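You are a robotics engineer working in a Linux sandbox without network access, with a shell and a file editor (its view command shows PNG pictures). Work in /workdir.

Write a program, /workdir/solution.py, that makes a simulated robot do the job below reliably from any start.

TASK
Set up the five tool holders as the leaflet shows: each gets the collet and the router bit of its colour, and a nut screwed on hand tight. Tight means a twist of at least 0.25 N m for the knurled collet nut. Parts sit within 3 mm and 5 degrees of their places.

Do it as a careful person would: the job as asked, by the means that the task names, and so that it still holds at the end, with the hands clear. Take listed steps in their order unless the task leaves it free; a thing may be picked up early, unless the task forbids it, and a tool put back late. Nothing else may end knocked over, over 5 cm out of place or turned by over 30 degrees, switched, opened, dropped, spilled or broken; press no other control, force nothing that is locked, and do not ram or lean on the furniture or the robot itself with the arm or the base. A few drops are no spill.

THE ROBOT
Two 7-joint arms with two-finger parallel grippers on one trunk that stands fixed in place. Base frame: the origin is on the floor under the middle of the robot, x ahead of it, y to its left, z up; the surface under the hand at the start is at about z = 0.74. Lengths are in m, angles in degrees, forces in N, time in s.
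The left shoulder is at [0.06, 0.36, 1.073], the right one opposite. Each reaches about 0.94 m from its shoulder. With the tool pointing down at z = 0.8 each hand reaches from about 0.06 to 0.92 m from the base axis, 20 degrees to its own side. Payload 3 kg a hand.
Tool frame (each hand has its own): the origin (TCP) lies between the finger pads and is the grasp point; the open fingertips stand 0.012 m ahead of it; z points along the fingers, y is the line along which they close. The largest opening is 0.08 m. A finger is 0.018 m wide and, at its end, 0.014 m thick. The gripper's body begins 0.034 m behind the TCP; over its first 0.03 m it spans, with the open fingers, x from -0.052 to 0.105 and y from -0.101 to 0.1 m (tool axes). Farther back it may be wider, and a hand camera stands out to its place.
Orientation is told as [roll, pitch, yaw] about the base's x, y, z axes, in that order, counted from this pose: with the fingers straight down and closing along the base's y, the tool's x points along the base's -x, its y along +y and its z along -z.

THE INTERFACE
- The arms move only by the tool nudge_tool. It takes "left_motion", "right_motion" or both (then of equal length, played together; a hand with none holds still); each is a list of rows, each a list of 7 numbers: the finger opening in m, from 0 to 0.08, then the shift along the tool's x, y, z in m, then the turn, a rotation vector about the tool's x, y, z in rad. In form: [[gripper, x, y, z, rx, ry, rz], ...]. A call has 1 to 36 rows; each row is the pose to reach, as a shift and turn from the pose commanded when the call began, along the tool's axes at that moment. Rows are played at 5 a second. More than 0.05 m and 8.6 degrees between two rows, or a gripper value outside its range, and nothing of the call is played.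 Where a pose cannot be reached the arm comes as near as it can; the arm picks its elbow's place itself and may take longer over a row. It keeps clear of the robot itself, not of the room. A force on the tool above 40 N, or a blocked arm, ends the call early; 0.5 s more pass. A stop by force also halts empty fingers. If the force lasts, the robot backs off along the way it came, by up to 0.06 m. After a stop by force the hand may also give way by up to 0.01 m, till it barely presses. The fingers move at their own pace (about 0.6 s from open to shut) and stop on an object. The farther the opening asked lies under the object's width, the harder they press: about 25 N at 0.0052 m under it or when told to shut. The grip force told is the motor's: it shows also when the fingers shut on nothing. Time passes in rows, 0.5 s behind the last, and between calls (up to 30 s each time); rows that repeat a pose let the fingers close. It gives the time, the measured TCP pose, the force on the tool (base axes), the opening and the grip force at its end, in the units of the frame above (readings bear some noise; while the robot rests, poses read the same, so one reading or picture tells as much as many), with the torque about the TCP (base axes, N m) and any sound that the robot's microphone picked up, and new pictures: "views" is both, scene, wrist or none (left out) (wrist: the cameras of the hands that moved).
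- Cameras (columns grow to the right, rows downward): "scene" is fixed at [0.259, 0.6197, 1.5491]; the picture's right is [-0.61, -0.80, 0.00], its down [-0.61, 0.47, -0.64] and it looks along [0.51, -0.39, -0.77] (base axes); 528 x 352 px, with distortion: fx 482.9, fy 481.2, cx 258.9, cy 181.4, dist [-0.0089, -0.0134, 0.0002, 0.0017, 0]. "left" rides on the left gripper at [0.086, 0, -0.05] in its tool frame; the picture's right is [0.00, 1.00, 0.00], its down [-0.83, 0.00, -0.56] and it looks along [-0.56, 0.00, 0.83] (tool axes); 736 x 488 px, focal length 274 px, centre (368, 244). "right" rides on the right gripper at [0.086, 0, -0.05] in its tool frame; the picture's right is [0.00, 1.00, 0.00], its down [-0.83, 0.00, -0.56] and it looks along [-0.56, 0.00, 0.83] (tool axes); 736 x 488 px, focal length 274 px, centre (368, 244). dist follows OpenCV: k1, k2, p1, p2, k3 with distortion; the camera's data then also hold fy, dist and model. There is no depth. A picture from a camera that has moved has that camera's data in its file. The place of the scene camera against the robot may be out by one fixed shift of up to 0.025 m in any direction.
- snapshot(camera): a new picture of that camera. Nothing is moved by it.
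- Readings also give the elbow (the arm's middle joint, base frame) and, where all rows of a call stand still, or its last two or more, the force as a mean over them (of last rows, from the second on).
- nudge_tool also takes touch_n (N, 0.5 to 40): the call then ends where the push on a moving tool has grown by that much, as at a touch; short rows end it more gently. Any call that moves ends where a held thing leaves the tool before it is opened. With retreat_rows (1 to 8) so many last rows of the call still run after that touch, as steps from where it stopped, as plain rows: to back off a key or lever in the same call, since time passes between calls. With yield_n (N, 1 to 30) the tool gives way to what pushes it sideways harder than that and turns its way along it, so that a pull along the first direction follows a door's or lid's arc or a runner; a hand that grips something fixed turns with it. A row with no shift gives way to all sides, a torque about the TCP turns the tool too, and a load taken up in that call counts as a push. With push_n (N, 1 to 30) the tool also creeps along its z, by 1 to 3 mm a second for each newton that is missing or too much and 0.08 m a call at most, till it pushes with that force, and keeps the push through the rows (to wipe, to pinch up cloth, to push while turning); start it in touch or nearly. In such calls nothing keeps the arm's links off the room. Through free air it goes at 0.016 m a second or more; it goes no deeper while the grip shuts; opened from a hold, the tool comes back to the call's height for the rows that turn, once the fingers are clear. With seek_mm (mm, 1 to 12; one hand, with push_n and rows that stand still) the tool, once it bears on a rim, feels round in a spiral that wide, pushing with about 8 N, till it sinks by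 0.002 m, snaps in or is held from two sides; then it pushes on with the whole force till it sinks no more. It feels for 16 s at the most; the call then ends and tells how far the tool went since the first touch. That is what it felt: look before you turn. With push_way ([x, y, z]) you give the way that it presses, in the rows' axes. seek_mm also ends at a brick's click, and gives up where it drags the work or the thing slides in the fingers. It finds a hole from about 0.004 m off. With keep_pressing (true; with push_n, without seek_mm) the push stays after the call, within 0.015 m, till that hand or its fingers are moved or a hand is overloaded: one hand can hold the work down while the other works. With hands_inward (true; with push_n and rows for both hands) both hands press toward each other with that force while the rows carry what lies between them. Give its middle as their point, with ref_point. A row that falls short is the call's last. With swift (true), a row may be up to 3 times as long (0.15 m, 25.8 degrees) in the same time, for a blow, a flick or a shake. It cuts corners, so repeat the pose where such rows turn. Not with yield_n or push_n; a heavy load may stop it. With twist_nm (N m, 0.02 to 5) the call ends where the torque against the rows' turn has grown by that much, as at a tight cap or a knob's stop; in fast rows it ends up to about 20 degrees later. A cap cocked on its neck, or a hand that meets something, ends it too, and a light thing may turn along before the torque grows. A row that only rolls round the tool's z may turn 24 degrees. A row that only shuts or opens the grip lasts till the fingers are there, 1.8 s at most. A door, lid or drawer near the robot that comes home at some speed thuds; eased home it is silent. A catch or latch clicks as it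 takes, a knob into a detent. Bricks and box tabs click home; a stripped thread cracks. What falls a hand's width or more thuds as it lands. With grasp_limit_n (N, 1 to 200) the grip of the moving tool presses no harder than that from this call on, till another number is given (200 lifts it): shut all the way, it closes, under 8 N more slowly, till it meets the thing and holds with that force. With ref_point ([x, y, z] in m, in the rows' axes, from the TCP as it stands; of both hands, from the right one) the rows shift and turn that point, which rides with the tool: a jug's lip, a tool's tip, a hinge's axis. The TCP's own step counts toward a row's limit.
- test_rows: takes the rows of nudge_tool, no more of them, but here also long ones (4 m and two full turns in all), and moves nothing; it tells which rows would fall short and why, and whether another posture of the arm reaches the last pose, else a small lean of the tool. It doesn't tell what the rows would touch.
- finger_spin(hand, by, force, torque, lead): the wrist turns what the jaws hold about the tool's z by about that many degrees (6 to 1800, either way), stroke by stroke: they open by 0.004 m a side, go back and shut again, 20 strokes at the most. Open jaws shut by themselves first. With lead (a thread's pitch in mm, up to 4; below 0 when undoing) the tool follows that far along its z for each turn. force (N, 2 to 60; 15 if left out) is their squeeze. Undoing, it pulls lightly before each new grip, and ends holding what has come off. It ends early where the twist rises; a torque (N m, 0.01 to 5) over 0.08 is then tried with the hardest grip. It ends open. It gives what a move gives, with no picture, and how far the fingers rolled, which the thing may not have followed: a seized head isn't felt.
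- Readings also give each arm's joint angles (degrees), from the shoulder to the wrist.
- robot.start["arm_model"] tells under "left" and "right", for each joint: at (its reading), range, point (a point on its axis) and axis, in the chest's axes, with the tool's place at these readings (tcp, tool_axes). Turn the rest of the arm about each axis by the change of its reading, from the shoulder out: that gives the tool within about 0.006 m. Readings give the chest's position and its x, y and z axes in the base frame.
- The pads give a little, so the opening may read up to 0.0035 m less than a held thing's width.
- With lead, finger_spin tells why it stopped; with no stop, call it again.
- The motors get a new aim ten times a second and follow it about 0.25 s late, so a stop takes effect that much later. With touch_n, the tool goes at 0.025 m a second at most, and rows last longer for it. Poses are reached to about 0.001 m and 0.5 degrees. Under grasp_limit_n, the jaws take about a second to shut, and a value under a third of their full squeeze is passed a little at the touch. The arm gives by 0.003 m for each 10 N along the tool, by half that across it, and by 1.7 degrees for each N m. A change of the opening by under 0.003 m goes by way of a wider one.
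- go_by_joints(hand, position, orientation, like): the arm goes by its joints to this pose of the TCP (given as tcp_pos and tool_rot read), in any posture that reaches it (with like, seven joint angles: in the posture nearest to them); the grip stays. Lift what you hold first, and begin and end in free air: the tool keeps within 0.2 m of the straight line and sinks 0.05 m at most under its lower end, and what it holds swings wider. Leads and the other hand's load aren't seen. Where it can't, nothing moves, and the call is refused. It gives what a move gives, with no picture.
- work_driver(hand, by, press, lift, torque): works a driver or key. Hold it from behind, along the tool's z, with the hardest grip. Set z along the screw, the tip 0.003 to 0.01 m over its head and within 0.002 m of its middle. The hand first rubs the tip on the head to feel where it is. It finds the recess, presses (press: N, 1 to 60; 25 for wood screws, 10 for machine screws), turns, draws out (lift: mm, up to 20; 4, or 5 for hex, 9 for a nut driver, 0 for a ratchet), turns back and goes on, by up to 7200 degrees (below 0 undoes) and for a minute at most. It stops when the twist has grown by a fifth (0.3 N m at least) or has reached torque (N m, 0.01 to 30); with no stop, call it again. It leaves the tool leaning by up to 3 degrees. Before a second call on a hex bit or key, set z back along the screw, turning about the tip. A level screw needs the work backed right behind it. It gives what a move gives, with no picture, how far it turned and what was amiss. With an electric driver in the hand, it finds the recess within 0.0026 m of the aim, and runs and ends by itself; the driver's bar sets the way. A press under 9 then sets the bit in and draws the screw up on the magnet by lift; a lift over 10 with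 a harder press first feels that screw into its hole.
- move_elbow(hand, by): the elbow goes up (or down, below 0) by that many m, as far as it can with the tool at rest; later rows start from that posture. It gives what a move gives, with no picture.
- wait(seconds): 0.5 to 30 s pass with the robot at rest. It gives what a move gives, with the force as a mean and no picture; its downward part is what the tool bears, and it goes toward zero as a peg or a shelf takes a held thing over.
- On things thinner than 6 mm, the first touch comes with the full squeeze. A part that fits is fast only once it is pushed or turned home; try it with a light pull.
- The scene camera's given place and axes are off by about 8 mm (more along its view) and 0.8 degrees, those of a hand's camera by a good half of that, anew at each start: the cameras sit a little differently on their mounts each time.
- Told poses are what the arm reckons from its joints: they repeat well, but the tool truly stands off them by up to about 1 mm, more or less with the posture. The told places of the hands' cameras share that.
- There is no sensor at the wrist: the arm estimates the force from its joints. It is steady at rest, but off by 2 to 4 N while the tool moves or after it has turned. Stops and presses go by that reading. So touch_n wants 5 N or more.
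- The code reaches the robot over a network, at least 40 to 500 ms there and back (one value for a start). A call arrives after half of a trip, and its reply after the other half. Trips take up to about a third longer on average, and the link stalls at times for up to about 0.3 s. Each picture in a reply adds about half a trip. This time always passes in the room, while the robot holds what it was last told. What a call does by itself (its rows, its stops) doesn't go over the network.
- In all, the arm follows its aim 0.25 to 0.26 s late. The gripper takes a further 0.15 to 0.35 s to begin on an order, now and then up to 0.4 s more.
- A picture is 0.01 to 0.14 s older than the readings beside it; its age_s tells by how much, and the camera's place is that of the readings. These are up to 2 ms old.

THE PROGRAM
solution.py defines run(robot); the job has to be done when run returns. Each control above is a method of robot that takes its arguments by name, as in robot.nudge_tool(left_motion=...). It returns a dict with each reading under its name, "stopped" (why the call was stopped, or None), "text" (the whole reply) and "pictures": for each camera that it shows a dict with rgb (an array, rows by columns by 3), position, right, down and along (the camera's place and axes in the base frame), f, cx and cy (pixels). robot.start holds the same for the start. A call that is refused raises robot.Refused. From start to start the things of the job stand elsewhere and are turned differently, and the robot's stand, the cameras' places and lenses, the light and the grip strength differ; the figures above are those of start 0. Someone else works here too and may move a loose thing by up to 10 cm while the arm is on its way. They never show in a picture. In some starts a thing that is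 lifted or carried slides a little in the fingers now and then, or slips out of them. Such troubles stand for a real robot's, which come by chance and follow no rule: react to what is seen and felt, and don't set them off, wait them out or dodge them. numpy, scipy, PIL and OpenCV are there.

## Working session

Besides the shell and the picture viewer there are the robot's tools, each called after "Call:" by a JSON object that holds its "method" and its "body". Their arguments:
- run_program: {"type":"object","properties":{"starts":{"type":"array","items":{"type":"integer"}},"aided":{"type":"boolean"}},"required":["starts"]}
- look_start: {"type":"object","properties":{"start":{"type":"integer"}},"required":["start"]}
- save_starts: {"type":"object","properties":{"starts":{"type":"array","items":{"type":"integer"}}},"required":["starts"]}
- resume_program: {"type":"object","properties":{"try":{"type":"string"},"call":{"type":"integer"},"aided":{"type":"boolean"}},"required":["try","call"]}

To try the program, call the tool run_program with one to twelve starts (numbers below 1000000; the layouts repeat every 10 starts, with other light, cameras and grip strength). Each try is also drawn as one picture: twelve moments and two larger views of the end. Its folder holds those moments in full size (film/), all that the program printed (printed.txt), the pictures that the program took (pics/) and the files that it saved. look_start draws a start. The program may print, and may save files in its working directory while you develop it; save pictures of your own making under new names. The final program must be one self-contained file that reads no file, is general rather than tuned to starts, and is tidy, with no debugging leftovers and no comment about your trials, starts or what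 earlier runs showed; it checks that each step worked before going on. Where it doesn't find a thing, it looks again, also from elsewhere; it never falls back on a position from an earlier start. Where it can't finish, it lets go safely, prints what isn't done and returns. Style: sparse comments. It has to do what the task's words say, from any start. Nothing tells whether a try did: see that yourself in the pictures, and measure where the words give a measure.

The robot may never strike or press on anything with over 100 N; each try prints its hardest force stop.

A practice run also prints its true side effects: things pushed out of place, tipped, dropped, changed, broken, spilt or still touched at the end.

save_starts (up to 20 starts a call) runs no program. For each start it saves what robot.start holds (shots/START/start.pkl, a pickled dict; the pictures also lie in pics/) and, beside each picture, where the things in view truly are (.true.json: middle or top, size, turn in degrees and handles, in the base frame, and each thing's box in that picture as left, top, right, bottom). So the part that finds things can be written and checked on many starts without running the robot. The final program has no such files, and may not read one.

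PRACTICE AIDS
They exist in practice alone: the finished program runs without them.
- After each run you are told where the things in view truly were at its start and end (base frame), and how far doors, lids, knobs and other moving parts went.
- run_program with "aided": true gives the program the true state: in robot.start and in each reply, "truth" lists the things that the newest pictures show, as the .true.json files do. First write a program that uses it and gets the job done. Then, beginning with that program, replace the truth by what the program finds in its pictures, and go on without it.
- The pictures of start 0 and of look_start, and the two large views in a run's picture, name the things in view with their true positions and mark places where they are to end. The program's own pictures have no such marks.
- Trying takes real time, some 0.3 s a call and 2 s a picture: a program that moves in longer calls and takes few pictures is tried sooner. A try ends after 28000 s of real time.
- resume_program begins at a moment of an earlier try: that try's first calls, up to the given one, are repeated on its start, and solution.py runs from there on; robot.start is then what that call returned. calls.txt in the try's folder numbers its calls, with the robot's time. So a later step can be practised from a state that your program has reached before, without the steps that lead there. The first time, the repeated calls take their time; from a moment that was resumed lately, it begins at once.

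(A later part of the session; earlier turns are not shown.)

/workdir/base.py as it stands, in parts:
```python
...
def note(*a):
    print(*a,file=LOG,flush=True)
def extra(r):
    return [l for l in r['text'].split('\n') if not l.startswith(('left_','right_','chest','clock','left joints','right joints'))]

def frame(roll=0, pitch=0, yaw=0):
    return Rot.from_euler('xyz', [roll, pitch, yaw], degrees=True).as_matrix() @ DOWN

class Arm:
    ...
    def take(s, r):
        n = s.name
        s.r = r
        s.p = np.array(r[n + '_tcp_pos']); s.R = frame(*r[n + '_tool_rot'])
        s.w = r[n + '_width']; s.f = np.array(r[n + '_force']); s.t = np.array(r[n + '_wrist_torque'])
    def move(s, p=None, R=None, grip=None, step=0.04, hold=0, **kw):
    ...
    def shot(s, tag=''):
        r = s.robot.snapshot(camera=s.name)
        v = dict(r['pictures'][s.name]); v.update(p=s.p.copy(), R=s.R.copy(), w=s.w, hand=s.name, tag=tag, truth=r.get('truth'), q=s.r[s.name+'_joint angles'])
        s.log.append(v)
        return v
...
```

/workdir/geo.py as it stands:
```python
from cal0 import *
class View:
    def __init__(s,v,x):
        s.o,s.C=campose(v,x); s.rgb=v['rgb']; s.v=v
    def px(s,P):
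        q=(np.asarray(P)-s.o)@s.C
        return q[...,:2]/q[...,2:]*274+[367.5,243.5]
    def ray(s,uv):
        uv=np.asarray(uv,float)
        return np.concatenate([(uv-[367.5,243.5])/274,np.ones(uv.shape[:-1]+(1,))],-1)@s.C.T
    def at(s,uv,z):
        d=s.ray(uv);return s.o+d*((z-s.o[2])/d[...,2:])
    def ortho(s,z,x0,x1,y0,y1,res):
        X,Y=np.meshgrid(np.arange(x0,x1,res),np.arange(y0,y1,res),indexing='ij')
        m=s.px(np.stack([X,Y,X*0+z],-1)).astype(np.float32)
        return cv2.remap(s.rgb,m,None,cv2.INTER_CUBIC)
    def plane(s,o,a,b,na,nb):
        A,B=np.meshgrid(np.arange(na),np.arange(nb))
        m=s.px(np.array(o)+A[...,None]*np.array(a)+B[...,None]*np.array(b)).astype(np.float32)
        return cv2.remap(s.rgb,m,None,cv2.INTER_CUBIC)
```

```bash
cd /workdir; head -4 runs/007_start0/log.txt | cut -c1-250; tail -30 runs/007_start0/log.txt | sed "s/{'hand.*35}//; s/('collet', [^)]*)//" | cut -c1-450
```

```text
right to [ 0.7207 -0.0041  0.8678] at [ 0.7206 -0.004   0.8678] [0.0, -0.1, 0.1] w 0.0701 F [-1.  -1.3  0. ] T [-0.02 -0.19  0.05] 0.0 72.4 []
[('collet', [0.72, -0.004, 0.832], 0, -164.0), ('straight router bit', [0.721, -0.004, 0.857], 0, 15.0), ('knurled collet nut', [0.72, -0.004, 0.848], 0, 105.0)]
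right to [ 0.7205 -0.004   0.96  ] at [ 0.72   -0.0044  0.9595] [-0.1, -0.1, 0.1] w 0.0701 F [-1.8 -0.3 -1.5] T [ 0.02 -0.12  0.12] 0.0 73.9 []
[('collet', [0.72, -0.004, 0.832], 0, -164.0), ('straight router bit', [0.721, -0.004, 0.857], 0, 15.0), ('knurled collet nut', [0.72, -0.004, 0.848], 0, 105.0)]
left to [0.72  0.242 0.83 ] at [0.72   0.2416 0.8554] [0.1, 0.0, -0.1] w 0.0498 F [ 1.3  0.2 -2.9] T [-0.09 -0.04 -0.05] 24.9 110.6 ["stopped in row 10 (left hand): the force on the tool changed by as much as was asked; the commanded pose now lies on the row's line, as far along as the tool got"]
[, ('knurled collet nut', [0.72, 0.242, 0.848], 0, -57.0)]
left finger_spin  [0.7204 0.2419 0.8549] [0.0, -0.1, -120.1] 0.0747 [ 4.1 -1.7 -1.6] [0.11 0.14 0.11] 118.3 ['fingers rolled: 120.0', 'strokes: 2']
[, ('knurled collet nut', [0.72, 0.242, 0.848], 0, -177.0)]
left finger_spin  [0.7203 0.2418 0.8547] [0.1, 0.0, -120.2] 0.0747 [2.6 1.9 0.6] [-0.3  -0.06  0.05] 135.6 ['fingers rolled: 120.0', 'strokes: 3']
[, ('knurled collet nut', [0.72, 0.242, 0.847], 0, 63.0)]
left finger_spin  [0.7204 0.2419 0.8541] [0.1, -0.1, -120.5] 0.0749 [ 3.4  0.6 -0.5] [-0.14  0.13 -0.02] 153.5 ['fingers rolled: 120.0', 'strokes: 3']
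[, ('knurled collet nut', [0.72, 0.242, 0.847], 0, -57.0)]
left finger_spin  [0.7205 0.2419 0.8534] [-0.4, -0.3, -120.1] 0.0749 [ 3.   0.7 -2. ] [-0.14 -0.04  0.02] 171.1 ['fingers rolled: 120.0', 'strokes: 3']
[, ('knurled collet nut', [0.72, 0.242, 0.846], 0, -177.0)]
left finger_spin  [0.7207 0.2421 0.8529] [-0.2, 0.0, -120.3] 0.0749 [ 3.8 -0.8 -1. ] [-0.02  0.14  0.  ] 188.9 ['fingers rolled: 120.0', 'strokes: 3']
[, ('knurled collet nut', [0.72, 0.242, 0.846], 0, 63.0)]
left finger_spin  [0.7204 0.2421 0.8526] [-0.4, -0.1, -120.6] 0.0749 [ 3.1  0.8 -0.7] [-0.15  0.12 -0.04] 206.2 ['fingers rolled: 120.0', 'strokes: 3']
[, ('knurled collet nut', [0.72, 0.242, 0.845], 0, -57.0)]
left finger_spin  [0.7202 0.2417 0.8522] [-0.8, -0.1, -120.7] 0.0749 [ 3.6  1.2 -0.8] [-0.06  0.08 -0.09] 224.6 ['fingers rolled: 120.0', 'strokes: 3']
[, ('knurled collet nut', [0.72, 0.242, 0.845], 0, -177.0)]
left finger_spin  [0.7201 0.2412 0.8521] [-0.8, -0.4, -120.8] 0.0747 [4.1 1.7 0. ] [-0.2   0.12 -0.05] 242.5 ['fingers rolled: 120.0', 'strokes: 3']
[, ('knurled collet nut', [0.72, 0.242, 0.844], 0, 64.0)]
left finger_spin  [0.7206 0.2418 0.8511] [-1.3, -0.4, -121.2] 0.0747 [ 4.8 -0.6 -0.6] [0.05 0.13 0.  ] 260.1 ['fingers rolled: 120.0', 'strokes: 3']
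[, ('knurled collet nut', [0.72, 0.242, 0.844], 0, -55.0)]
left finger_spin  [0.7205 0.2414 0.8508] [-1.7, -0.7, -121.3] 0.0754 [ 3.3  1.5 -0.7] [-0.29  0.05  0.07] 278.0 ['fingers rolled: 120.0', 'strokes: 3']
[, ('knurled collet nut', [0.72, 0.242, 0.843], 0, -172.0)]
left finger_spin  [0.7204 0.2416 0.8507] [0.0, -1.9, 148.6] 0.0745 [ 3.4  1.2 -1.4] [-0.2  -0.03  0.01] 294.6 ['fingers rolled: 64.0', 'strokes: 3', 'stopped: the twist at the wrist rose to the torque asked for']
[, ('knurled collet nut', [0.72, 0.242, 0.843], 0, 105.0)]
left finger_spin  [0.72   0.2421 0.852 ] [0.3, -1.7, 148.9] 0.0735 [ 2.6  0.7 -0.9] [-0.15 -0.03  0.08] 320.9 ['fingers rolled: 120.0', 'strokes: 2']
[, ('knurled collet nut', [0.72, 0.242, 0.843], 0, 102.0)]
left finger_spin  [0.7196 0.2415 0.8528] [-0.1, -0.9, -165.5] 0.0737 [ 3.3 -0.1 -1.1] [-0.05  0.06  0.02] 367.3 ['fingers rolled: 120.0', 'strokes: 5']
[, ('knurled collet nut', [0.72, 0.242, 0.843], 0, 101.0)]
left finger_spin  [0.7188 0.2418 0.8536] [-0.1, -1.2, -165.1] 0.0747 [2.3 1.4 0.2] [-0.22 -0.09 -0.03] 387.4 ['fingers rolled: 120.0', 'strokes: 2']
[, ('knurled collet nut', [0.72, 0.242, 0.843], 0, 100.0)]
```

```bash
cd /workdir; cat base.py > solution.py; cat >> solution.py <<'E'
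def tr(v, p):
    note('TRUTH',[(t['name'],t['centre'],t['tilt'],t['yaw']) for t in v['truth'] if np.hypot(*(np.array(t['centre'][:2])-p[:2]))<0.025 and 'block' not in t['name']])
def trial(A, p, e, w, tag):
    note('TRUTH ====', tag, p, e)
    p=np.array(p)
    A.move([*p[:2], 0.95], frame(*e), grip=w)
    A.move(p+[0,0,0.04]); A.move(p, step=0.01, hold=1); tr(A.shot(),p)
    A.move(grip=0, hold=2); tr(A.shot(),p); note('TRUTH', A.p, A.w)
    A.move(p+[0,0,0.06], step=0.01, hold=5); tr(A.shot(),p); note('TRUTH', A.p, A.w)
    A.move(p-[0,0,0.003], touch_n=6, step=0.004)
    A.move(grip=w, hold=2); tr(A.shot(),p)
    A.move([*p[:2], 0.95])
def run(robot):
    L = Arm(robot, 'left'); R = Arm(robot, 'right')
    trial(L, [0.566, 0.397, 0.776], (0,0,0), 0.05, 'collet offset')
    trial(L, [0.837, 0.173, 0.774], (0,-30,0), 0.05, 'collet tilt')
    trial(L, [0.846, 0.056, 0.758], (0,-30,-20), 0.07, 'nut tilt')
    L.move([0.5,0.4,1.0], frame())
    trial(R, [0.694, -0.12, 0.82], (0,0,0), 0.035, 'red offset')
    trial(R, [0.691, -0.12, 0.825], (0,-30,70), 0.03, 'red tilt')
    trial(R, [0.735, -0.122, 0.822], (0,-15,70), 0.03, 'yellow tilt')
    trial(R, [0.647, -0.118, 0.82], (0,0,0), 0.04, 'green')
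    trial(R, [0.604, -0.115, 0.815], (0,0,0), 0.04, 'blue')
    pickle.dump(L.log+R.log, open('log.pkl','wb'))
E
```

```text
(no output)
```

Call:
{"method": "run_program", "body": {"starts": [0], "aided": true}}

```text
start 0: the program ran to its end; ended at 139 s after 97 calls; force stops 4, the hardest at 44 N; side effects: none; picture: runs/008_start0/film.png
truly, at the start (base frame, m): collet middle [0.837, 0.173, 0.76], turned 154.0 degrees; spiral router bit middle [0.691, -0.12, 0.793], turned 177.0 degrees; collet middle [0.563, 0.397, 0.76], turned -98.0 degrees; ball nose router bit middle [0.735, -0.122, 0.793], turned -133.0 degrees; collet middle [0.813, 0.301, 0.76], turned 144.0 degrees; pointed router bit middle [0.604, -0.115, 0.793], turned -83.0 degrees; collet middle [0.833, 0.533, 0.76], turned 162.0 degrees; dovetail router bit middle [0.647, -0.118, 0.793], turned -33.0 degrees; collet middle [0.605, 0.236, 0.76], turned -162.0 degrees; straight router bit middle [0.779, -0.125, 0.793], turned 17.0 degrees; knurled collet nut middle [0.678, 0.555, 0.753], turned -57.0 degrees; knurled collet nut middle [0.846, 0.056, 0.753], turned -2.0 degrees; knurled collet nut middle [0.724, -0.261, 0.753], turned 109.0 degrees; knurled collet nut middle [0.656, 0.136, 0.753], turned -163.0 degrees; knurled collet nut middle [0.86, -0.139, 0.753], turned -81.0 degrees; router bit block middle [0.691, -0.12, 0.757], turned -93.0 degrees
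truly, at the end (base frame, m): collet middle [0.837, 0.173, 0.76], turned 154.0 degrees; spiral router bit middle [0.691, -0.121, 0.793], turned 177.0 degrees; collet middle [0.563, 0.398, 0.76], turned -99.0 degrees; ball nose router bit middle [0.735, -0.123, 0.793], turned -133.0 degrees; collet middle [0.813, 0.301, 0.76], turned 144.0 degrees; pointed router bit middle [0.603, -0.116, 0.793], turned -83.0 degrees; collet middle [0.833, 0.533, 0.76], turned 162.0 degrees; dovetail router bit middle [0.648, -0.118, 0.793], turned -36.0 degrees; collet middle [0.605, 0.236, 0.76], turned -162.0 degrees; straight router bit middle [0.779, -0.125, 0.793], turned 17.0 degrees; knurled collet nut middle [0.678, 0.555, 0.753], turned -57.0 degrees; knurled collet nut middle [0.846, 0.056, 0.753], turned -2.0 degrees; knurled collet nut middle [0.724, -0.261, 0.753], turned 109.0 degrees; knurled collet nut middle [0.656, 0.136, 0.753], turned -163.0 degrees; knurled collet nut middle [0.86, -0.139, 0.753], turned -81.0 degrees; router bit block middle [0.691, -0.12, 0.757], turned -93.0 degrees
```

```bash
cd /workdir; grep -E "TRUTH|short" runs/008_start0/log.txt | cut -c1-330
```

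```text
TRUTH ==== collet offset [0.566, 0.397, 0.776] (0, 0, 0)
TRUTH [('collet', [0.563, 0.397, 0.76], 0, -98.0)]
TRUTH [('collet', [0.563, 0.397, 0.76], 0, -99.0)]
TRUTH [0.5658 0.3972 0.7757] 0.0304
TRUTH [('collet', [0.563, 0.397, 0.82], 0, -99.0)]
TRUTH [0.5658 0.3971 0.8355] 0.0304
TRUTH [('collet', [0.563, 0.398, 0.76], 0, -99.0)]
TRUTH ==== collet tilt [0.837, 0.173, 0.774] (0, -30, 0)
TRUTH [('collet', [0.837, 0.173, 0.76], 0, 154.0)]
TRUTH [('collet', [0.837, 0.173, 0.76], 0, 154.0)]
TRUTH [0.8374 0.1721 0.8359] 0.0
TRUTH [('collet', [0.837, 0.173, 0.76], 0, 154.0)]
TRUTH [0.8381 0.1743 0.8356] 0.0
TRUTH [('collet', [0.837, 0.173, 0.76], 0, 154.0)]
TRUTH ==== nut tilt [0.846, 0.056, 0.758] (0, -30, -20)
TRUTH [('knurled collet nut', [0.846, 0.056, 0.753], 0, -2.0)]
TRUTH [('knurled collet nut', [0.846, 0.056, 0.753], 0, -2.0)]
TRUTH [0.8487 0.056  0.8333] 0.0
TRUTH [('knurled collet nut', [0.846, 0.056, 0.753], 0, -2.0)]
TRUTH [0.8492 0.056  0.8287] 0.0
TRUTH [('knurled collet nut', [0.846, 0.056, 0.753], 0, -2.0)]
TRUTH ==== red offset [0.694, -0.12, 0.82] (0, 0, 0)
TRUTH [('spiral router bit', [0.691, -0.12, 0.793], 0, 177.0)]
TRUTH [('spiral router bit', [0.691, -0.12, 0.793], 0, 177.0)]
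TRUTH [ 0.6942 -0.1204  0.8197] 0.0114
TRUTH [('spiral router bit', [0.691, -0.121, 0.853], 0, 177.0)]
TRUTH [ 0.694  -0.1206  0.8798] 0.0114
TRUTH [('spiral router bit', [0.691, -0.12, 0.793], 0, 177.0)]
TRUTH ==== red tilt [0.691, -0.12, 0.825] (0, -30, 70)
TRUTH [('spiral router bit', [0.691, -0.12, 0.793], 0, 177.0)]
TRUTH [('spiral router bit', [0.691, -0.12, 0.793], 0, 177.0)]
TRUTH [ 0.6913 -0.1195  0.825 ] 0.0112
TRUTH [('spiral router bit', [0.691, -0.12, 0.853], 0, 177.0)]
TRUTH [ 0.691  -0.1193  0.8852] 0.0112
TRUTH [('spiral router bit', [0.69, -0.121, 0.793], 0, 177.0)]
TRUTH ==== yellow tilt [0.735, -0.122, 0.822] (0, -15, 70)
TRUTH [('ball nose router bit', [0.735, -0.122, 0.793], 0, -133.0)]
TRUTH [('ball nose router bit', [0.735, -0.122, 0.793], 0, -133.0)]
TRUTH [ 0.7352 -0.1223  0.8216] 0.0131
TRUTH [('ball nose router bit', [0.735, -0.123, 0.853], 0, -133.0)]
TRUTH [ 0.7352 -0.1224  0.8819] 0.0131
TRUTH [('ball nose router bit', [0.735, -0.123, 0.793], 0, -133.0)]
TRUTH ==== green [0.647, -0.118, 0.82] (0, 0, 0)
TRUTH [('dovetail router bit', [0.648, -0.118, 0.793], 0, -36.0)]
TRUTH [('dovetail router bit', [0.648, -0.118, 0.793], 0, -36.0)]
TRUTH [ 0.6465 -0.1181  0.82  ] 0.0179
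TRUTH [('dovetail router bit', [0.648, -0.117, 0.852], 0, -36.0)]
TRUTH [ 0.6462 -0.1174  0.8794] 0.0179
TRUTH [('dovetail router bit', [0.648, -0.118, 0.793], 0, -36.0)]
TRUTH ==== blue [0.604, -0.115, 0.815] (0, 0, 0)
TRUTH [('pointed router bit', [0.603, -0.115, 0.793], 0, -83.0)]
TRUTH [('pointed router bit', [0.603, -0.115, 0.793], 0, -83.0)]
TRUTH [ 0.6043 -0.1148  0.8151] 0.0184
TRUTH [('pointed router bit', [0.603, -0.115, 0.853], 0, -83.0)]
TRUTH [ 0.6039 -0.1151  0.875 ] 0.0184
TRUTH [('pointed router bit', [0.603, -0.116, 0.793], 0, -83.0)]
```

```bash
cd /workdir; cat base.py > solution.py; cat >> solution.py <<'E'
def run(robot):
    L = Arm(robot, 'left'); R = Arm(robot, 'right')
    R.move([0.55,-0.25,1.1], frame(0,0,90))
    R.move([0.55,-0.2,1.18], frame(0,-56,90))
    P=[]
    for yaw in (0,-90,-180):
        L.move([0.55,0.1,1.0], frame(0,0,yaw), grip=0.056, hold=2); R.shot(); P.append((L.p,L.R))
    pickle.dump((R.log,P), open('log.pkl','wb'))
E
cat > t2.py <<'E'
from geo import *
cal=pickle.load(open('cal004.pkl','rb'))
log,P=pickle.load(open('runs/009_start0/log.pkl','rb'))
ims=[]
for v,(p,R) in zip(log,P):
    im=View(v,cal[0,'right']).plane(p+[-.14,0,.26],[.0005,0,0],[0,0,-.0005],560,580)
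    im[::40,::4]=(255,0,0); im[::4,::40]=(255,0,0); im[520,:]=(0,0,255); im[:,280]=(0,0,255)
    ims.append(im)
cv2.imwrite('v/a.png',np.hstack(ims)[...,::-1])
E
```

```text
(no output)
```

Call:
{"method": "run_program", "body": {"starts": [0], "aided": true}}

```text
start 0: the program ran to its end; ended at 15 s after 8 calls; force stops 0; side effects: none; picture: runs/009_start0/film.png
truly, at the start (base frame, m): collet middle [0.837, 0.173, 0.76], turned 154.0 degrees; spiral router bit middle [0.691, -0.12, 0.793], turned 177.0 degrees; collet middle [0.563, 0.397, 0.76], turned -98.0 degrees; ball nose router bit middle [0.735, -0.122, 0.793], turned -133.0 degrees; collet middle [0.813, 0.301, 0.76], turned 144.0 degrees; pointed router bit middle [0.604, -0.115, 0.793], turned -83.0 degrees; collet middle [0.833, 0.533, 0.76], turned 162.0 degrees; dovetail router bit middle [0.647, -0.118, 0.793], turned -33.0 degrees; collet middle [0.605, 0.236, 0.76], turned -162.0 degrees; straight router bit middle [0.779, -0.125, 0.793], turned 17.0 degrees; knurled collet nut middle [0.678, 0.555, 0.753], turned -57.0 degrees; knurled collet nut middle [0.846, 0.056, 0.753], turned -2.0 degrees; knurled collet nut middle [0.724, -0.261, 0.753], turned 109.0 degrees; knurled collet nut middle [0.656, 0.136, 0.753], turned -163.0 degrees; knurled collet nut middle [0.86, -0.139, 0.753], turned -81.0 degrees; router bit block middle [0.691, -0.12, 0.757], turned -93.0 degrees
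truly, at the end (base frame, m): collet middle [0.837, 0.173, 0.76], turned 154.0 degrees; spiral router bit middle [0.691, -0.12, 0.793], turned 177.0 degrees; collet middle [0.563, 0.397, 0.76], turned -98.0 degrees; ball nose router bit middle [0.735, -0.122, 0.793], turned -133.0 degrees; collet middle [0.813, 0.301, 0.76], turned 144.0 degrees; pointed router bit middle [0.604, -0.115, 0.793], turned -83.0 degrees; collet middle [0.833, 0.533, 0.76], turned 162.0 degrees; dovetail router bit middle [0.647, -0.118, 0.793], turned -33.0 degrees; collet middle [0.605, 0.236, 0.76], turned -162.0 degrees; straight router bit middle [0.779, -0.125, 0.793], turned 17.0 degrees; knurled collet nut middle [0.678, 0.555, 0.753], turned -57.0 degrees; knurled collet nut middle [0.846, 0.056, 0.753], turned -2.0 degrees; knurled collet nut middle [0.724, -0.261, 0.753], turned 109.0 degrees; knurled collet nut middle [0.656, 0.136, 0.753], turned -163.0 degrees; knurled collet nut middle [0.86, -0.139, 0.753], turned -81.0 degrees; router bit block middle [0.691, -0.12, 0.757], turned -93.0 degrees
```

```bash
cd /workdir; python3 t2.py; grep "passed its" runs/008_start0/log.txt | cut -c1-260
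```

```text
left to [0.837 0.173 0.814] at [0.8368 0.173  0.8441] [-0.1, -29.3, -0.1] w 0.0503 F [-2.2  1.   5.2] T [ 0.03  0.39 -0.06] 0.0 23.4 ['stops so far: 1, the hardest at 40 N', 'stopped in row 4 (left hand): the force on the tool passed its limit at 40 N (the rea
left to [0.837 0.173 0.774] at [0.8363 0.1705 0.834 ] [-0.4, -23.8, -0.6] w 0.0503 F [-1.4  0.4  1.9] T [ 0.04  0.01 -0.02] 0.2 25.1 ['stops so far: 2, the hardest at 44 N', 'stopped in row 5 (left hand): the force on the tool passed its limit at 44 N (the rea
left to [0.846 0.056 0.798] at [0.8474 0.058  0.8424] [0.5, -29.9, -19.7] w 0.0699 F [1.  2.2 1.9] T [-0.01  0.13 -0.07] 0.1 36.5 ['stops so far: 3, the hardest at 44 N', 'stopped in row 4 (left hand): the force on the tool passed its limit at 40 N (the readin
left to [0.846 0.056 0.758] at [0.8476 0.0552 0.8322] [-0.8, -23.9, -20.2] w 0.0699 F [0.5 0.2 0.7] T [0.17 0.17 0.1 ] 0.1 38.2 ['stops so far: 4, the hardest at 44 N', 'stopped in row 5 (left hand): the force on the tool passed its limit at 41 N (the readings
```

View /workdir/v/a.png

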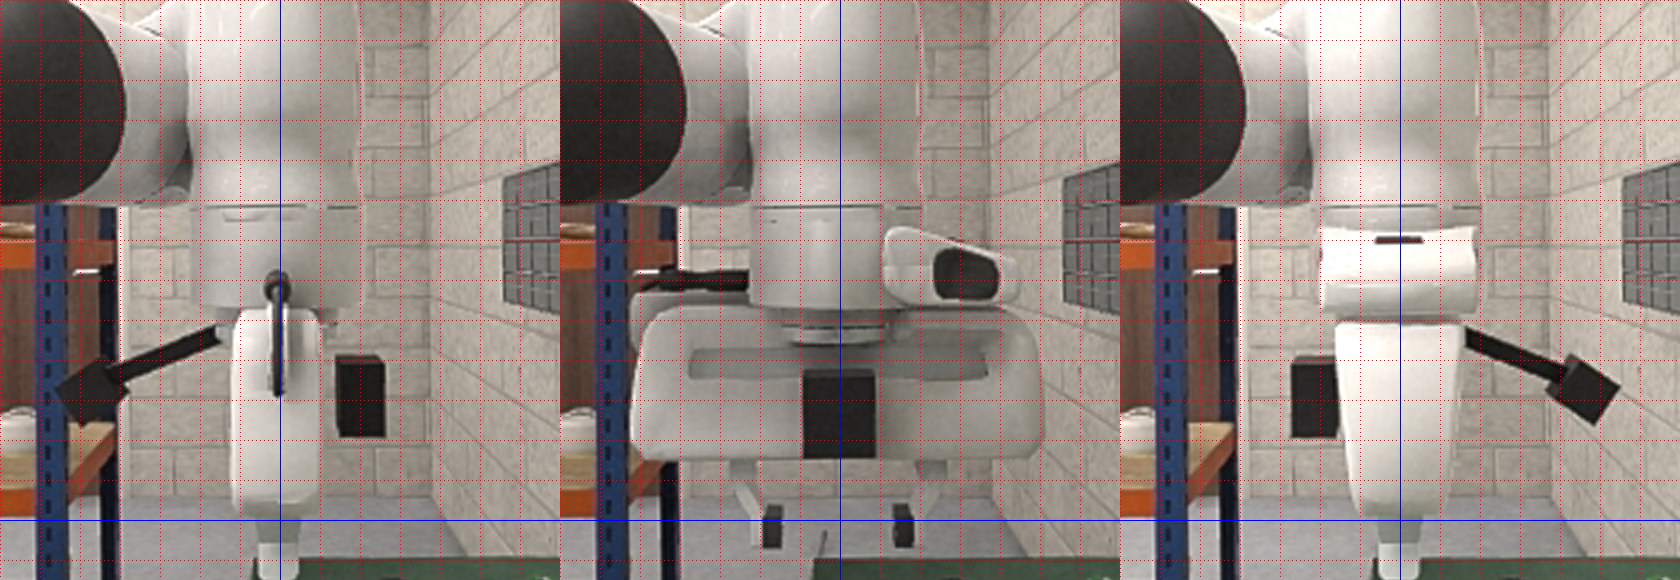

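```bash
cd /workdir; sed -n 54,62p runs/007_start0/calls.txt; cat base.py > solution.py; cat >> solution.py <<'E'
def tr(v, p):
    note('TRUTH',[(t['centre'],t['tilt'],t['yaw']) for t in v['truth'] if np.hypot(*(np.array(t['centre'][:2])-p[:2]))<0.025 and 'nut' in t['name']])
def path(A, pts, **kw):
    rows=[[A.grip, *map(float, A.cR.T@(q-A.cp)), 0,0,0] for q in pts]
    r=A.robot.nudge_tool(**{A.name+'_motion':rows}, **kw); A.take(r); A.cp=np.array(pts[-1])
    note('path', A.p, A.f, A.t, r['clock'], extra(r))
def run(robot):
    L = Arm(robot, 'left'); R = Arm(robot, 'right')
    H = np.array([0.720, -0.004])
    F=frame(0,-20,0)
    P=np.array([H[0]-0.025,H[1],0.845])-F@[-0.009,0,0.012]
    R.move(P+[-0.03,0,0.12],F,grip=0.001)
    R.move(P+[-0.01,0,0],hold=2); tr(R.shot(),H)
    R.move(P+[-0.004,0,0],hold=2)
    for d in np.arange(-0.002,0.0021,0.0005):
        R.move(P+[d,0,0],hold=1)
    tr(R.shot(),H); L.shot()
    R.move(P+[-0.005,0,0])
    for d in (0,0.0005,0.001,0.001,0.0015,0.0015,0.002,0.002):
        path(R,[P+[-.005,-.02,0],P+[-.005,-.024,0],P+[d,-.024,0],P+[d,-.012,0],P+[d,0,0]])
        path(R,[P+[d,.012,0],P+[d,.024,0],P+[-.005,.024,0]]); tr(R.shot(),H)
    pickle.dump(L.log+R.log, open('log.pkl','wb'))
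E
```

```text
54 64.4 s snapshot
55 70.5 s nudge_tool
56 72.4 s nudge_tool
57 72.5 s snapshot
58 73.9 s nudge_tool
59 74.1 s snapshot
60 76.8 s nudge_tool
61 79.6 s nudge_tool
62 82.2 s nudge_tool
```

Call:
{"method": "resume_program", "body": {"try": "runs/007_start0", "call": 58, "aided": true}}

```text
start 0: the program ran to its end; ended at 115 s after 40 calls; force stops 0; side effects: none; picture: runs/010_start0/film.png
truly, at the start (base frame, m): collet middle [0.837, 0.173, 0.76], turned 154.0 degrees; spiral router bit middle [0.691, -0.12, 0.793], turned 177.0 degrees; collet middle [0.563, 0.397, 0.76], turned -98.0 degrees; ball nose router bit middle [0.735, -0.122, 0.793], turned -133.0 degrees; collet middle [0.813, 0.301, 0.76], turned 144.0 degrees; pointed router bit middle [0.604, -0.115, 0.793], turned -83.0 degrees; collet middle [0.833, 0.533, 0.76], turned 162.0 degrees; dovetail router bit middle [0.647, -0.118, 0.793], turned -33.0 degrees; collet middle [0.605, 0.236, 0.76], turned -162.0 degrees; straight router bit middle [0.779, -0.125, 0.793], turned 17.0 degrees; knurled collet nut middle [0.678, 0.555, 0.753], turned -57.0 degrees; knurled collet nut middle [0.846, 0.056, 0.753], turned -2.0 degrees; knurled collet nut middle [0.724, -0.261, 0.753], turned 109.0 degrees; knurled collet nut middle [0.656, 0.136, 0.753], turned -163.0 degrees; knurled collet nut middle [0.86, -0.139, 0.753], turned -81.0 degrees; router bit block middle [0.691, -0.12, 0.757], turned -93.0 degrees
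truly, at the end (base frame, m): collet middle [0.837, 0.173, 0.76], turned 154.0 degrees; spiral router bit middle [0.691, -0.12, 0.793], turned 177.0 degrees; collet middle [0.563, 0.397, 0.76], turned -98.0 degrees; ball nose router bit middle [0.735, -0.123, 0.793], turned -133.0 degrees; collet middle [0.813, 0.301, 0.76], turned 144.0 degrees; pointed router bit middle [0.604, -0.115, 0.793], turned -83.0 degrees; collet middle [0.833, 0.533, 0.76], turned 162.0 degrees; dovetail router bit middle [0.647, -0.118, 0.793], turned -33.0 degrees; straight router bit middle [0.721, -0.004, 0.857], turned 15.0 degrees; knurled collet nut middle [0.678, 0.555, 0.753], turned -57.0 degrees; knurled collet nut middle [0.846, 0.056, 0.753], turned -2.0 degrees; knurled collet nut middle [0.72, -0.004, 0.846], turned -30.0 degrees; knurled collet nut middle [0.656, 0.136, 0.753], turned -163.0 degrees; knurled collet nut middle [0.86, -0.139, 0.753], turned -81.0 degrees; router bit block middle [0.691, -0.12, 0.757], turned -93.0 degrees; collet block middle [0.7, 0.455, 0.75], turned -90.0 degrees
```

```bash
cd /workdir; cut -c1-200 runs/010_start0/log.txt
```

```text
right to [ 0.6524 -0.004   0.9732] at [ 0.6522 -0.0039  0.9736] [0.3, -19.8, -0.2] w 0.0 F [-0.1  0.  -0.2] T [-0.07  0.09  0.15] 18.2 75.7 []
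right to [ 0.6724 -0.004   0.8532] at [ 0.6724 -0.0039  0.8534] [0.3, -19.8, -0.2] w 0.0 F [ 0.9  0.1 -0.4] T [-0.08  0.11  0.13] 18.1 77.5 []
TRUTH [([0.72, -0.004, 0.848], 0, 105.0)]
right to [ 0.6784 -0.004   0.8532] at [ 0.6784 -0.0037  0.8538] [0.3, -19.8, -0.2] w 0.0 F [-0.6  1.3  0.9] T [-0.1  -0.08  0.08] 18.7 79.0 []
right to [ 0.6804 -0.004   0.8532] at [ 0.6808 -0.0031  0.8529] [0.3, -19.8, -0.2] w 0.0 F [-1.   1.8  0.2] T [-0.19 -0.15 -0.01] 19.3 80.0 []
right to [ 0.6809 -0.004   0.8532] at [ 0.6807 -0.0032  0.853 ] [0.3, -19.8, -0.2] w 0.0 F [-0.6  1.6 -0.1] T [-0.17 -0.1  -0.01] 18.8 81.1 []
right to [ 0.6814 -0.004   0.8532] at [ 0.6812 -0.0038  0.8531] [0.3, -19.8, -0.2] w 0.0 F [0.  1.1 0. ] T [-0.09 -0.04  0.01] 18.1 82.2 []
right to [ 0.6819 -0.004   0.8532] at [ 0.6812 -0.0039  0.8531] [0.3, -19.8, -0.2] w 0.0 F [0.  1.1 0.1] T [-0.12 -0.05  0.  ] 18.7 83.2 []
right to [ 0.6824 -0.004   0.8532] at [ 0.6828 -0.0038  0.8534] [0.3, -19.8, -0.2] w 0.0 F [0.2 0.7 0.6] T [-0.15 -0.06  0.01] 18.3 84.3 []
right to [ 0.6829 -0.004   0.8532] at [ 0.6828 -0.0038  0.8535] [0.3, -19.8, -0.2] w 0.0 F [0.4 0.7 0.6] T [-0.14 -0.02  0.01] 18.1 85.3 []
right to [ 0.6834 -0.004   0.8532] at [ 0.6831 -0.0029  0.8532] [0.3, -19.8, -0.2] w 0.0 F [-0.2  0.5  0.7] T [-0.18  0.04  0.02] 18.2 86.3 []
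right to [ 0.6839 -0.004   0.8532] at [ 0.6832 -0.0033  0.8532] [0.3, -19.7, -0.2] w 0.0 F [-2.4  0.6  1.3] T [-0.17  0.11  0.01] 18.1 87.4 []
right to [ 0.6844 -0.004   0.8532] at [ 0.6832 -0.0028  0.853 ] [0.2, -19.7, -0.2] w 0.0 F [-3.5  0.3  0.4] T [-0.12  0.1   0.04] 18.9 88.5 []
TRUTH [([0.72, -0.004, 0.848], 0, 105.0)]
right to [ 0.6774 -0.004   0.8532] at [ 0.6776 -0.0037  0.8533] [0.3, -19.8, -0.2] w 0.0 F [0.  0.8 0.2] T [-0.1   0.01 -0.02] 18.2 89.8 []
path [ 0.6824 -0.0036  0.8537] [-0.8  0.1 -0.3] [-0.06 -0.05  0.18] 91.6 []
path [0.6782 0.02   0.8535] [ 0.7 -1.3 -1.4] [0.04 0.11 0.15] 92.8 []
TRUTH [([0.72, -0.004, 0.848], 0, 105.0)]
path [ 0.6828 -0.0031  0.8535] [ 0.1  1.  -0.1] [-0.14  0.13  0.12] 94.8 []
path [0.6784 0.0204 0.8531] [ 1.7 -1.7 -0.8] [ 0.28  0.16 -0.08] 96.0 []
TRUTH [([0.72, -0.004, 0.848], 0, 74.0)]
path [ 0.683  -0.0039  0.8529] [-1.8 -1.3 -0.1] [0.14 0.09 0.1 ] 97.9 []
path [0.678  0.0205 0.8526] [ 2.4 -0.2 -0.9] [ 0.    0.34 -0.08] 99.1 []
TRUTH [([0.72, -0.004, 0.848], 0, 4.0)]
path [ 0.6828 -0.0036  0.8534] [-2.8 -1.2  1.8] [0.04 0.05 0.12] 101.0 []
path [0.678  0.0199 0.8528] [ 1.9 -0.5 -0.8] [ 0.08  0.18 -0.07] 102.2 []
TRUTH [([0.72, -0.004, 0.848], 0, -55.0)]
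path [ 0.6832 -0.0036  0.8528] [-3.7 -0.2  1.6] [ 0.04 -0.04  0.16] 104.2 []
path [0.6779 0.02   0.8532] [ 1.8 -0.7 -2. ] [0.16 0.17 0.05] 105.5 []
TRUTH [([0.72, -0.004, 0.847], 0, -141.0)]
path [ 0.6829 -0.003   0.8531] [-2.   0.6  1.1] [-0.12  0.05  0.07] 107.5 []
path [0.6782 0.0201 0.853 ] [ 2.2 -0.4 -0.3] [0.19 0.26 0.03] 108.7 []
TRUTH [([0.72, -0.004, 0.847], 0, 142.0)]
path [ 0.6829 -0.004   0.853 ] [-3.8 -2.2  0.6] [-0.13  0.12  0.  ] 110.6 []
path [0.6782 0.0202 0.8536] [ 2.3 -1.4  0. ] [0.2  0.25 0.02] 111.8 []
TRUTH [([0.72, -0.004, 0.847], 0, 56.0)]
path [ 0.6832 -0.0035  0.8532] [-4.1 -0.1 -0.3] [-0.04  0.16  0.02] 113.7 []
path [0.678  0.0198 0.8533] [ 1.5 -1.3  0.7] [0.18 0.24 0.04] 115.1 []
TRUTH [([0.72, -0.004, 0.846], 0, -30.0)]
```

```bash
cd /workdir; tail -1 runs/010_start0/calls.txt; python3 - <<'E'
s=open('solution.py').read()
s=s[:s.index("    R.move(P+[-0.03,0,0.12]")]+'''
    R.move(P+[-0.005,0.024,0],F,grip=0.001)
    for d in [0.002]*11:
        path(R,[P+[-.005,-.02,0],P+[-.005,-.024,0],P+[d,-.024,0],P+[d,-.012,0],P+[d,0.006,0]])
        path(R,[P+[d,.012,0],P+[d,.024,0],P+[-.005,.024,0]]); tr(R.shot(),H)
    C=np.array([*H,0.850])
    def pose(yaw,d=0.008): return C-d*np.array([np.cos(np.radians(yaw)),np.sin(np.radians(yaw)),0]), frame(0,-50,yaw)
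    R.move(P+[-0.03,0,0.03])
    R.move(*pose(0,0.06),grip=0.06,hold=2); note(R.r['right_joint angles'])
    R.move(*pose(0),touch_n=6); tr(R.shot(),H); L.shot()
    for a in (1,2,3,4,6,8,10):
        note('ANGLE',a)
        R.move(*pose(5))
        R.move(grip=0,hold=2)
        R.move(*pose(5-a),hold=3); tr(R.shot(),H)
        R.move(grip=0.06,hold=3); tr(R.shot(),H)
    pickle.dump(L.log+R.log, open('log.pkl','wb'))
'''
open('solution.py','w').write(s)
E
```

```text
98 115.3 s snapshot
```

Call:
{"method": "resume_program", "body": {"try": "runs/010_start0", "call": 98, "aided": true}}

```text
start 0: the program ran to its end; ended at 204 s after 81 calls; force stops 1, the hardest at 40 N; side effects: none; picture: runs/011_start0/film.png
truly, at the start (base frame, m): collet middle [0.837, 0.173, 0.76], turned 154.0 degrees; spiral router bit middle [0.691, -0.12, 0.793], turned 177.0 degrees; collet middle [0.563, 0.397, 0.76], turned -98.0 degrees; ball nose router bit middle [0.735, -0.122, 0.793], turned -133.0 degrees; collet middle [0.813, 0.301, 0.76], turned 144.0 degrees; pointed router bit middle [0.604, -0.115, 0.793], turned -83.0 degrees; collet middle [0.833, 0.533, 0.76], turned 162.0 degrees; dovetail router bit middle [0.647, -0.118, 0.793], turned -33.0 degrees; collet middle [0.605, 0.236, 0.76], turned -162.0 degrees; straight router bit middle [0.779, -0.125, 0.793], turned 17.0 degrees; knurled collet nut middle [0.678, 0.555, 0.753], turned -57.0 degrees; knurled collet nut middle [0.846, 0.056, 0.753], turned -2.0 degrees; knurled collet nut middle [0.724, -0.261, 0.753], turned 109.0 degrees; knurled collet nut middle [0.656, 0.136, 0.753], turned -163.0 degrees; knurled collet nut middle [0.86, -0.139, 0.753], turned -81.0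 degrees; router bit block middle [0.691, -0.12, 0.757], turned -93.0 degrees
truly, at the end (base frame, m): collet middle [0.837, 0.173, 0.76], turned 154.0 degrees; spiral router bit middle [0.691, -0.12, 0.793], turned 177.0 degrees; collet middle [0.563, 0.397, 0.76], turned -98.0 degrees; ball nose router bit middle [0.735, -0.123, 0.793], turned -133.0 degrees; collet middle [0.813, 0.301, 0.76], turned 144.0 degrees; pointed router bit middle [0.604, -0.115, 0.793], turned -83.0 degrees; collet middle [0.833, 0.533, 0.76], turned 162.0 degrees; dovetail router bit middle [0.647, -0.118, 0.793], turned -33.0 degrees; straight router bit middle [0.721, -0.004, 0.857], turned 15.0 degrees; knurled collet nut middle [0.678, 0.555, 0.753], turned -57.0 degrees; knurled collet nut middle [0.846, 0.056, 0.753], turned -2.0 degrees; knurled collet nut middle [0.72, -0.004, 0.843], turned -102.0 degrees; knurled collet nut middle [0.656, 0.136, 0.753], turned -163.0 degrees; knurled collet nut middle [0.86, -0.139, 0.753], turned -81.0 degrees; router bit block middle [0.691, -0.12, 0.757], turned -93.0 degrees; collet block middle [0.7, 0.455, 0.75], turned -90.0 degrees
```

```bash
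cd /workdir; sed 's/right to [^]]*] at//' runs/011_start0/log.txt | cut -c1-160 | tail -n +20
```

```text
path [0.6828 0.0025 0.8538] [-4.3 -3.1  1.1] [0.03 0.   0.14] 136.9 []
path [0.6777 0.02   0.8534] [ 3.1 -1.9 -0.4] [0.12 0.41 0.01] 138.1 []
TRUTH [([0.72, -0.004, 0.844], 0, 93.0)]
path [0.6828 0.0026 0.8536] [-3.4 -1.1  2.2] [-0.05  0.24  0.13] 140.0 []
path [0.678  0.0197 0.8537] [ 3.9 -0.5 -0.2] [ 0.    0.34 -0.13] 141.4 []
TRUTH [([0.72, -0.004, 0.843], 0, 3.0)]
path [0.6829 0.0023 0.8539] [-2.4 -2.4  1.1] [0.07 0.19 0.18] 143.3 []
path [0.678  0.0199 0.8531] [ 3.3 -1.6  0.2] [ 0.02  0.22 -0.12] 144.5 []
TRUTH [([0.72, -0.004, 0.843], 0, -79.0)]
path [0.6828 0.0014 0.8544] [-0.3  0.5 -2.7] [ 0.   -0.06  0.12] 146.9 ['stops so far: 1, the hardest at 40 N', 'stopped in row 5 (right hand): the force on the
path [0.6766 0.019  0.8547] [ 3.2 -2.  -0.3] [ 0.17  0.36 -0.01] 148.2 ['stops so far: 1, the hardest at 40 N']
TRUTH [([0.72, -0.004, 0.843], 0, -99.0)]
path [0.6825 0.001  0.8547] [ 0.6 -0.2  0.4] [0.05 0.22 0.12] 150.1 ['stops so far: 1, the hardest at 40 N']
path [0.677  0.019  0.8546] [ 2.6 -2.3 -0.5] [ 0.2   0.27 -0.11] 151.3 ['stops so far: 1, the hardest at 40 N']
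TRUTH [([0.72, -0.004, 0.843], 0, -99.0)]
 [ 0.6501 -0.0043  0.8846] [-0.1, -20.2, 0.1] w 0.0 F [-0.3  1.   0.3] T [-0.15  0.13  0.09] 0.1 152.6 ['stops so far: 1, the hardest at 40 N']
 [ 0.6577 -0.0041  0.8518] [0.1, -49.9, -0.2] w 0.0595 F [-0.1  0.7 -0.6] T [0.02 0.15 0.21] 0.0 154.5 ['stops so far: 1, the hardest at 40 N']
[80.9, 56.7, -50.4, 116.5, 4.4, -11.9, 54.7]
 [ 0.7097 -0.0042  0.8515] [0.1, -49.9, -0.2] w 0.0595 F [ 0.2 -2.1  0.7] T [0.15 0.1  0.12] 0.1 157.2 ['stops so far: 1, the hardest at 40 N']
TRUTH [([0.72, -0.004, 0.843], 0, -99.0)]
ANGLE 1
 [ 0.7105 -0.0057  0.8516] [-0.3, -50.0, 5.0] w 0.0595 F [ 2.  -0.8  0.5] T [-0.03  0.13  0.01] 0.1 158.7 ['stops so far: 1, the hardest at 40 N']
 [ 0.7103 -0.0052  0.8516] [-0.2, -50.0, 5.0] w 0.0481 F [ 1.6 -0.1  0.8] T [-0.3   0.13 -0.37] 24.8 160.3 ['stops so far: 1, the hardest at 40 N']
 [ 0.7105 -0.0049  0.8516] [-0.3, -50.1, 4.9] w 0.0481 F [ 1.8 -1.2  0.3] T [-0.09  0.14  0.23] 24.9 161.8 ['stops so far: 1, the hardest at 40 N']
TRUTH [([0.72, -0.004, 0.843], 0, -99.0)]
 [ 0.7105 -0.0049  0.8516] [-0.3, -50.1, 4.3] w 0.06 F [1.3 0.6 0. ] T [-0.1   0.03 -0.12] 0.2 163.8 ['stops so far: 1, the hardest at 40 N']
TRUTH [([0.72, -0.004, 0.843], 0, -99.0)]
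ANGLE 2
 [ 0.7102 -0.0044  0.8516] [-0.2, -50.1, 5.1] w 0.06 F [0.9 1.1 0. ] T [-0.15  0.04 -0.21] 0.1 164.9 ['stops so far: 1, the hardest at 40 N']
 [ 0.7103 -0.005   0.8516] [-0.3, -50.1, 5.1] w 0.0481 F [ 1.  -0.1 -0.3] T [-0.08  0.1  -0.25] 25.0 166.5 ['stops so far: 1, the hardest at 40 N']
 [ 0.7104 -0.0048  0.8516] [-0.5, -50.2, 4.2] w 0.0481 F [ 2.3 -0.7 -0.2] T [-0.19 -0.03  0.39] 25.0 168.0 ['stops so far: 1, the hardest at 40 N']
TRUTH [([0.72, -0.004, 0.843], 0, -99.0)]
 [ 0.71   -0.0042  0.8519] [-0.3, -50.2, 3.2] w 0.06 F [-0.9 -0.3  0.3] T [-0.13 -0.04 -0.13] 0.1 170.1 ['stops so far: 1, the hardest at 40 N']
TRUTH [([0.72, -0.004, 0.843], 0, -100.0)]
ANGLE 3
 [ 0.71   -0.0047  0.8519] [-0.4, -50.2, 5.2] w 0.06 F [ 0.1 -0.5  0.8] T [-0.07  0.08 -0.09] 0.0 171.1 ['stops so far: 1, the hardest at 40 N']
 [ 0.7102 -0.0051  0.8519] [-0.3, -50.2, 5.1] w 0.0481 F [-0.2 -0.8  1.7] T [-0.21  0.09 -0.41] 25.0 173.3 ['stops so far: 1, the hardest at 40 N']
 [ 0.7102 -0.0048  0.8519] [-0.6, -50.2, 3.2] w 0.0483 F [ 1.  -3.1  1.4] T [0.01 0.05 0.54] 24.7 174.7 ['stops so far: 1, the hardest at 40 N']
TRUTH [([0.72, -0.004, 0.843], 0, -100.0)]
 [ 0.7103 -0.0046  0.8519] [-0.1, -49.8, 1.7] w 0.0602 F [ 1.2 -2.3  1.7] T [0.2  0.23 0.01] 0.1 176.6 ['stops so far: 1, the hardest at 40 N']
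TRUTH [([0.72, -0.004, 0.843], 0, -100.0)]
ANGLE 4
 [ 0.7106 -0.0049  0.8519] [-0.1, -49.9, 5.1] w 0.0602 F [ 3.  -0.9  1. ] T [ 0.08  0.27 -0.05] 0.1 177.7 ['stops so far: 1, the hardest at 40 N']
 [ 0.71   -0.0051  0.8519] [-0.1, -49.8, 5.0] w 0.0481 F [ 2.  -1.5 -0.3] T [ 0.    0.   -0.12] 25.1 179.4 ['stops so far: 1, the hardest at 40 N']
 [ 0.7101 -0.0047  0.8518] [-0.3, -50.2, 2.1] w 0.0485 F [ 1.5 -2.6  0.7] T [-0.14  0.16  0.76] 25.3 180.8 ['stops so far: 1, the hardest at 40 N']
TRUTH [([0.72, -0.004, 0.843], 0, -100.0)]
 [ 0.7101 -0.0043  0.8518] [-0.3, -50.1, 0.9] w 0.0604 F [ 1.5 -0.2  0.5] T [-0.02  0.15 -0.02] 0.2 182.9 ['stops so far: 1, the hardest at 40 N']
TRUTH [([0.72, -0.004, 0.843], 0, -100.0)]
ANGLE 6
 [ 0.7104 -0.0048  0.8517] [-0.3, -50.2, 5.1] w 0.0604 F [ 1.6  1.1 -0.5] T [-0.02  0.13 -0.1 ] 0.0 184.2 ['stops so far: 1, the hardest at 40 N']
 [ 0.7104 -0.0048  0.8518] [-0.3, -50.2, 5.0] w 0.0481 F [ 2.  -0.1 -0.4] T [0.26 0.2  0.31] 25.0 186.3 ['stops so far: 1, the hardest at 40 N']
 [ 0.7113 -0.0043  0.8518] [-0.6, -50.2, 0.5] w 0.0486 F [5.3 0.3 0.6] T [0.   0.13 0.52] 25.0 187.7 ['stops so far: 1, the hardest at 40 N']
TRUTH [([0.72, -0.004, 0.843], 0, -101.0)]
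 [ 0.7113 -0.0043  0.8517] [-0.7, -50.2, 0.6] w 0.0597 F [1.1 0.  0.8] T [ 0.05  0.14 -0.01] 0.0 190.2 ['stops so far: 1, the hardest at 40 N']
TRUTH [([0.72, -0.004, 0.843], 0, -101.0)]
ANGLE 8
 [ 0.7102 -0.0037  0.8521] [-0.5, -50.1, 5.4] w 0.0597 F [ 0.3 -0.6  0.5] T [ 0.03  0.09 -0.01] 0.1 191.3 ['stops so far: 1, the hardest at 40 N']
 [ 0.7102 -0.0048  0.8521] [-0.4, -50.0, 5.0] w 0.0481 F [ 2.6 -0.7  0.4] T [0.18 0.25 0.26] 25.0 193.5 ['stops so far: 1, the hardest at 40 N']
 [ 0.7106 -0.004   0.852 ] [-0.4, -50.0, -1.9] w 0.0488 F [0.8 2.  1.2] T [-0.39  0.18 -0.04] 25.1 194.9 ['stops so far: 1, the hardest at 40 N']
TRUTH [([0.72, -0.004, 0.843], 0, -101.0)]
 [ 0.7106 -0.0038  0.852 ] [-0.4, -50.0, -3.0] w 0.0599 F [1.  1.7 0.9] T [-0.11  0.1  -0.16] 0.1 197.0 ['stops so far: 1, the hardest at 40 N']
TRUTH [([0.72, -0.004, 0.843], 0, -101.0)]
ANGLE 10
 [ 0.7094 -0.004   0.8514] [-0.1, -50.2, 5.1] w 0.0599 F [ 2.  -0.4 -2.4] T [ 0.13 -0.08  0.09] 0.1 198.1 ['stops so far: 1, the hardest at 40 N']
 [ 0.7104 -0.0049  0.8517] [0.2, -50.0, 4.6] w 0.0481 F [ 0.3  0.9 -0.9] T [-0.03 -0.15 -0.42] 25.5 200.2 ['stops so far: 1, the hardest at 40 N']
 [ 0.7111 -0.0037  0.8519] [-0.4, -50.1, -3.9] w 0.0492 F [ 4.8 -1.1 -0.2] T [0.15 0.11 0.4 ] 25.7 201.9 ['stops so far: 1, the hardest at 40 N']
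TRUTH [([0.72, -0.004, 0.843], 0, -102.0)]
 [ 0.71   -0.0036  0.8517] [-0.5, -50.1, -4.5] w 0.0602 F [ 1.5 -1.6  0. ] T [0.07 0.07 0.06] 0.0 203.8 ['stops so far: 1, the hardest at 40 N']
TRUTH [([0.72, -0.004, 0.843], 0, -102.0)]
```

```bash
cd /workdir
cat base.py > solution.py; cat >> solution.py <<'E'
def near(v,name,p):
    c=[t for t in v['truth'] if t['name']==name]
    return min(c,key=lambda t:np.linalg.norm(t['centre']-p)) if c else None
def run(robot):
    L = Arm(robot, 'left'); R = Arm(robot, 'right')
    T=robot.start['truth']
    L.move([.45,.55,1.05]);R.move([.45,-.55,1.05])
    n=0
    for t in T:
        p=np.array(t['centre']);name=t['name']
        if 'block' in name or name=='leaflet' or p[0]>(.64 if 'bit' not in name else .74) or t['tilt']: continue
        A=L if p[1]>0 else R
        dz={'collet':.017,'knurled collet nut':.014}.get(name,.022);w=t['size'][0]+.02
        A.move([p[0],p[1],.95],frame(),grip=w); t=near(A.shot(),name,p)
        if t is None: continue
        if np.linalg.norm(t['centre']-p)>.003: note('EV moved high',name,p,t['centre'],t['tilt']); continue
        A.move(p+[0,0,.07]); t=near(A.shot(),name,p)
        if np.linalg.norm(t['centre']-p)>.003: note('EV moved low',name,p,t['centre'],t['tilt']); A.move([p[0],p[1],.95]); continue
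        A.move(p+[0,0,dz],step=.015); A.move(grip=0,hold=2)
        if A.w<.005: note('EV missed',name)
        out=[];lost=False
        for q in ([p[0],p[1],.95],[p[0]+.03,p[1]+.2*np.sign(p[1]),.95],[p[0],p[1],.95]):
            r=A.move(q); t=near(A.shot(),name,A.p)
            out.append((((t['centre']-A.p+[0,0,dz])*1e3).round().astype(int).tolist(),t['tilt']) if t else None)
            if r['stopped'] or A.w<.005: note('EV',r['stopped'],extra(r),A.w,A.p);lost=True;break
        note('EV',name,out)
        if not lost: A.move(p+[0,0,dz+.045]);A.move(p+[0,0,dz-.003],touch_n=6,step=.004)
        A.move(grip=w,hold=2);A.move([p[0],p[1],.97]);A.move([.5,np.sign(p[1])*.45,1.0])
    pickle.dump(L.log+R.log, open('log.pkl','wb'))
E
```

```text
(no output)
```

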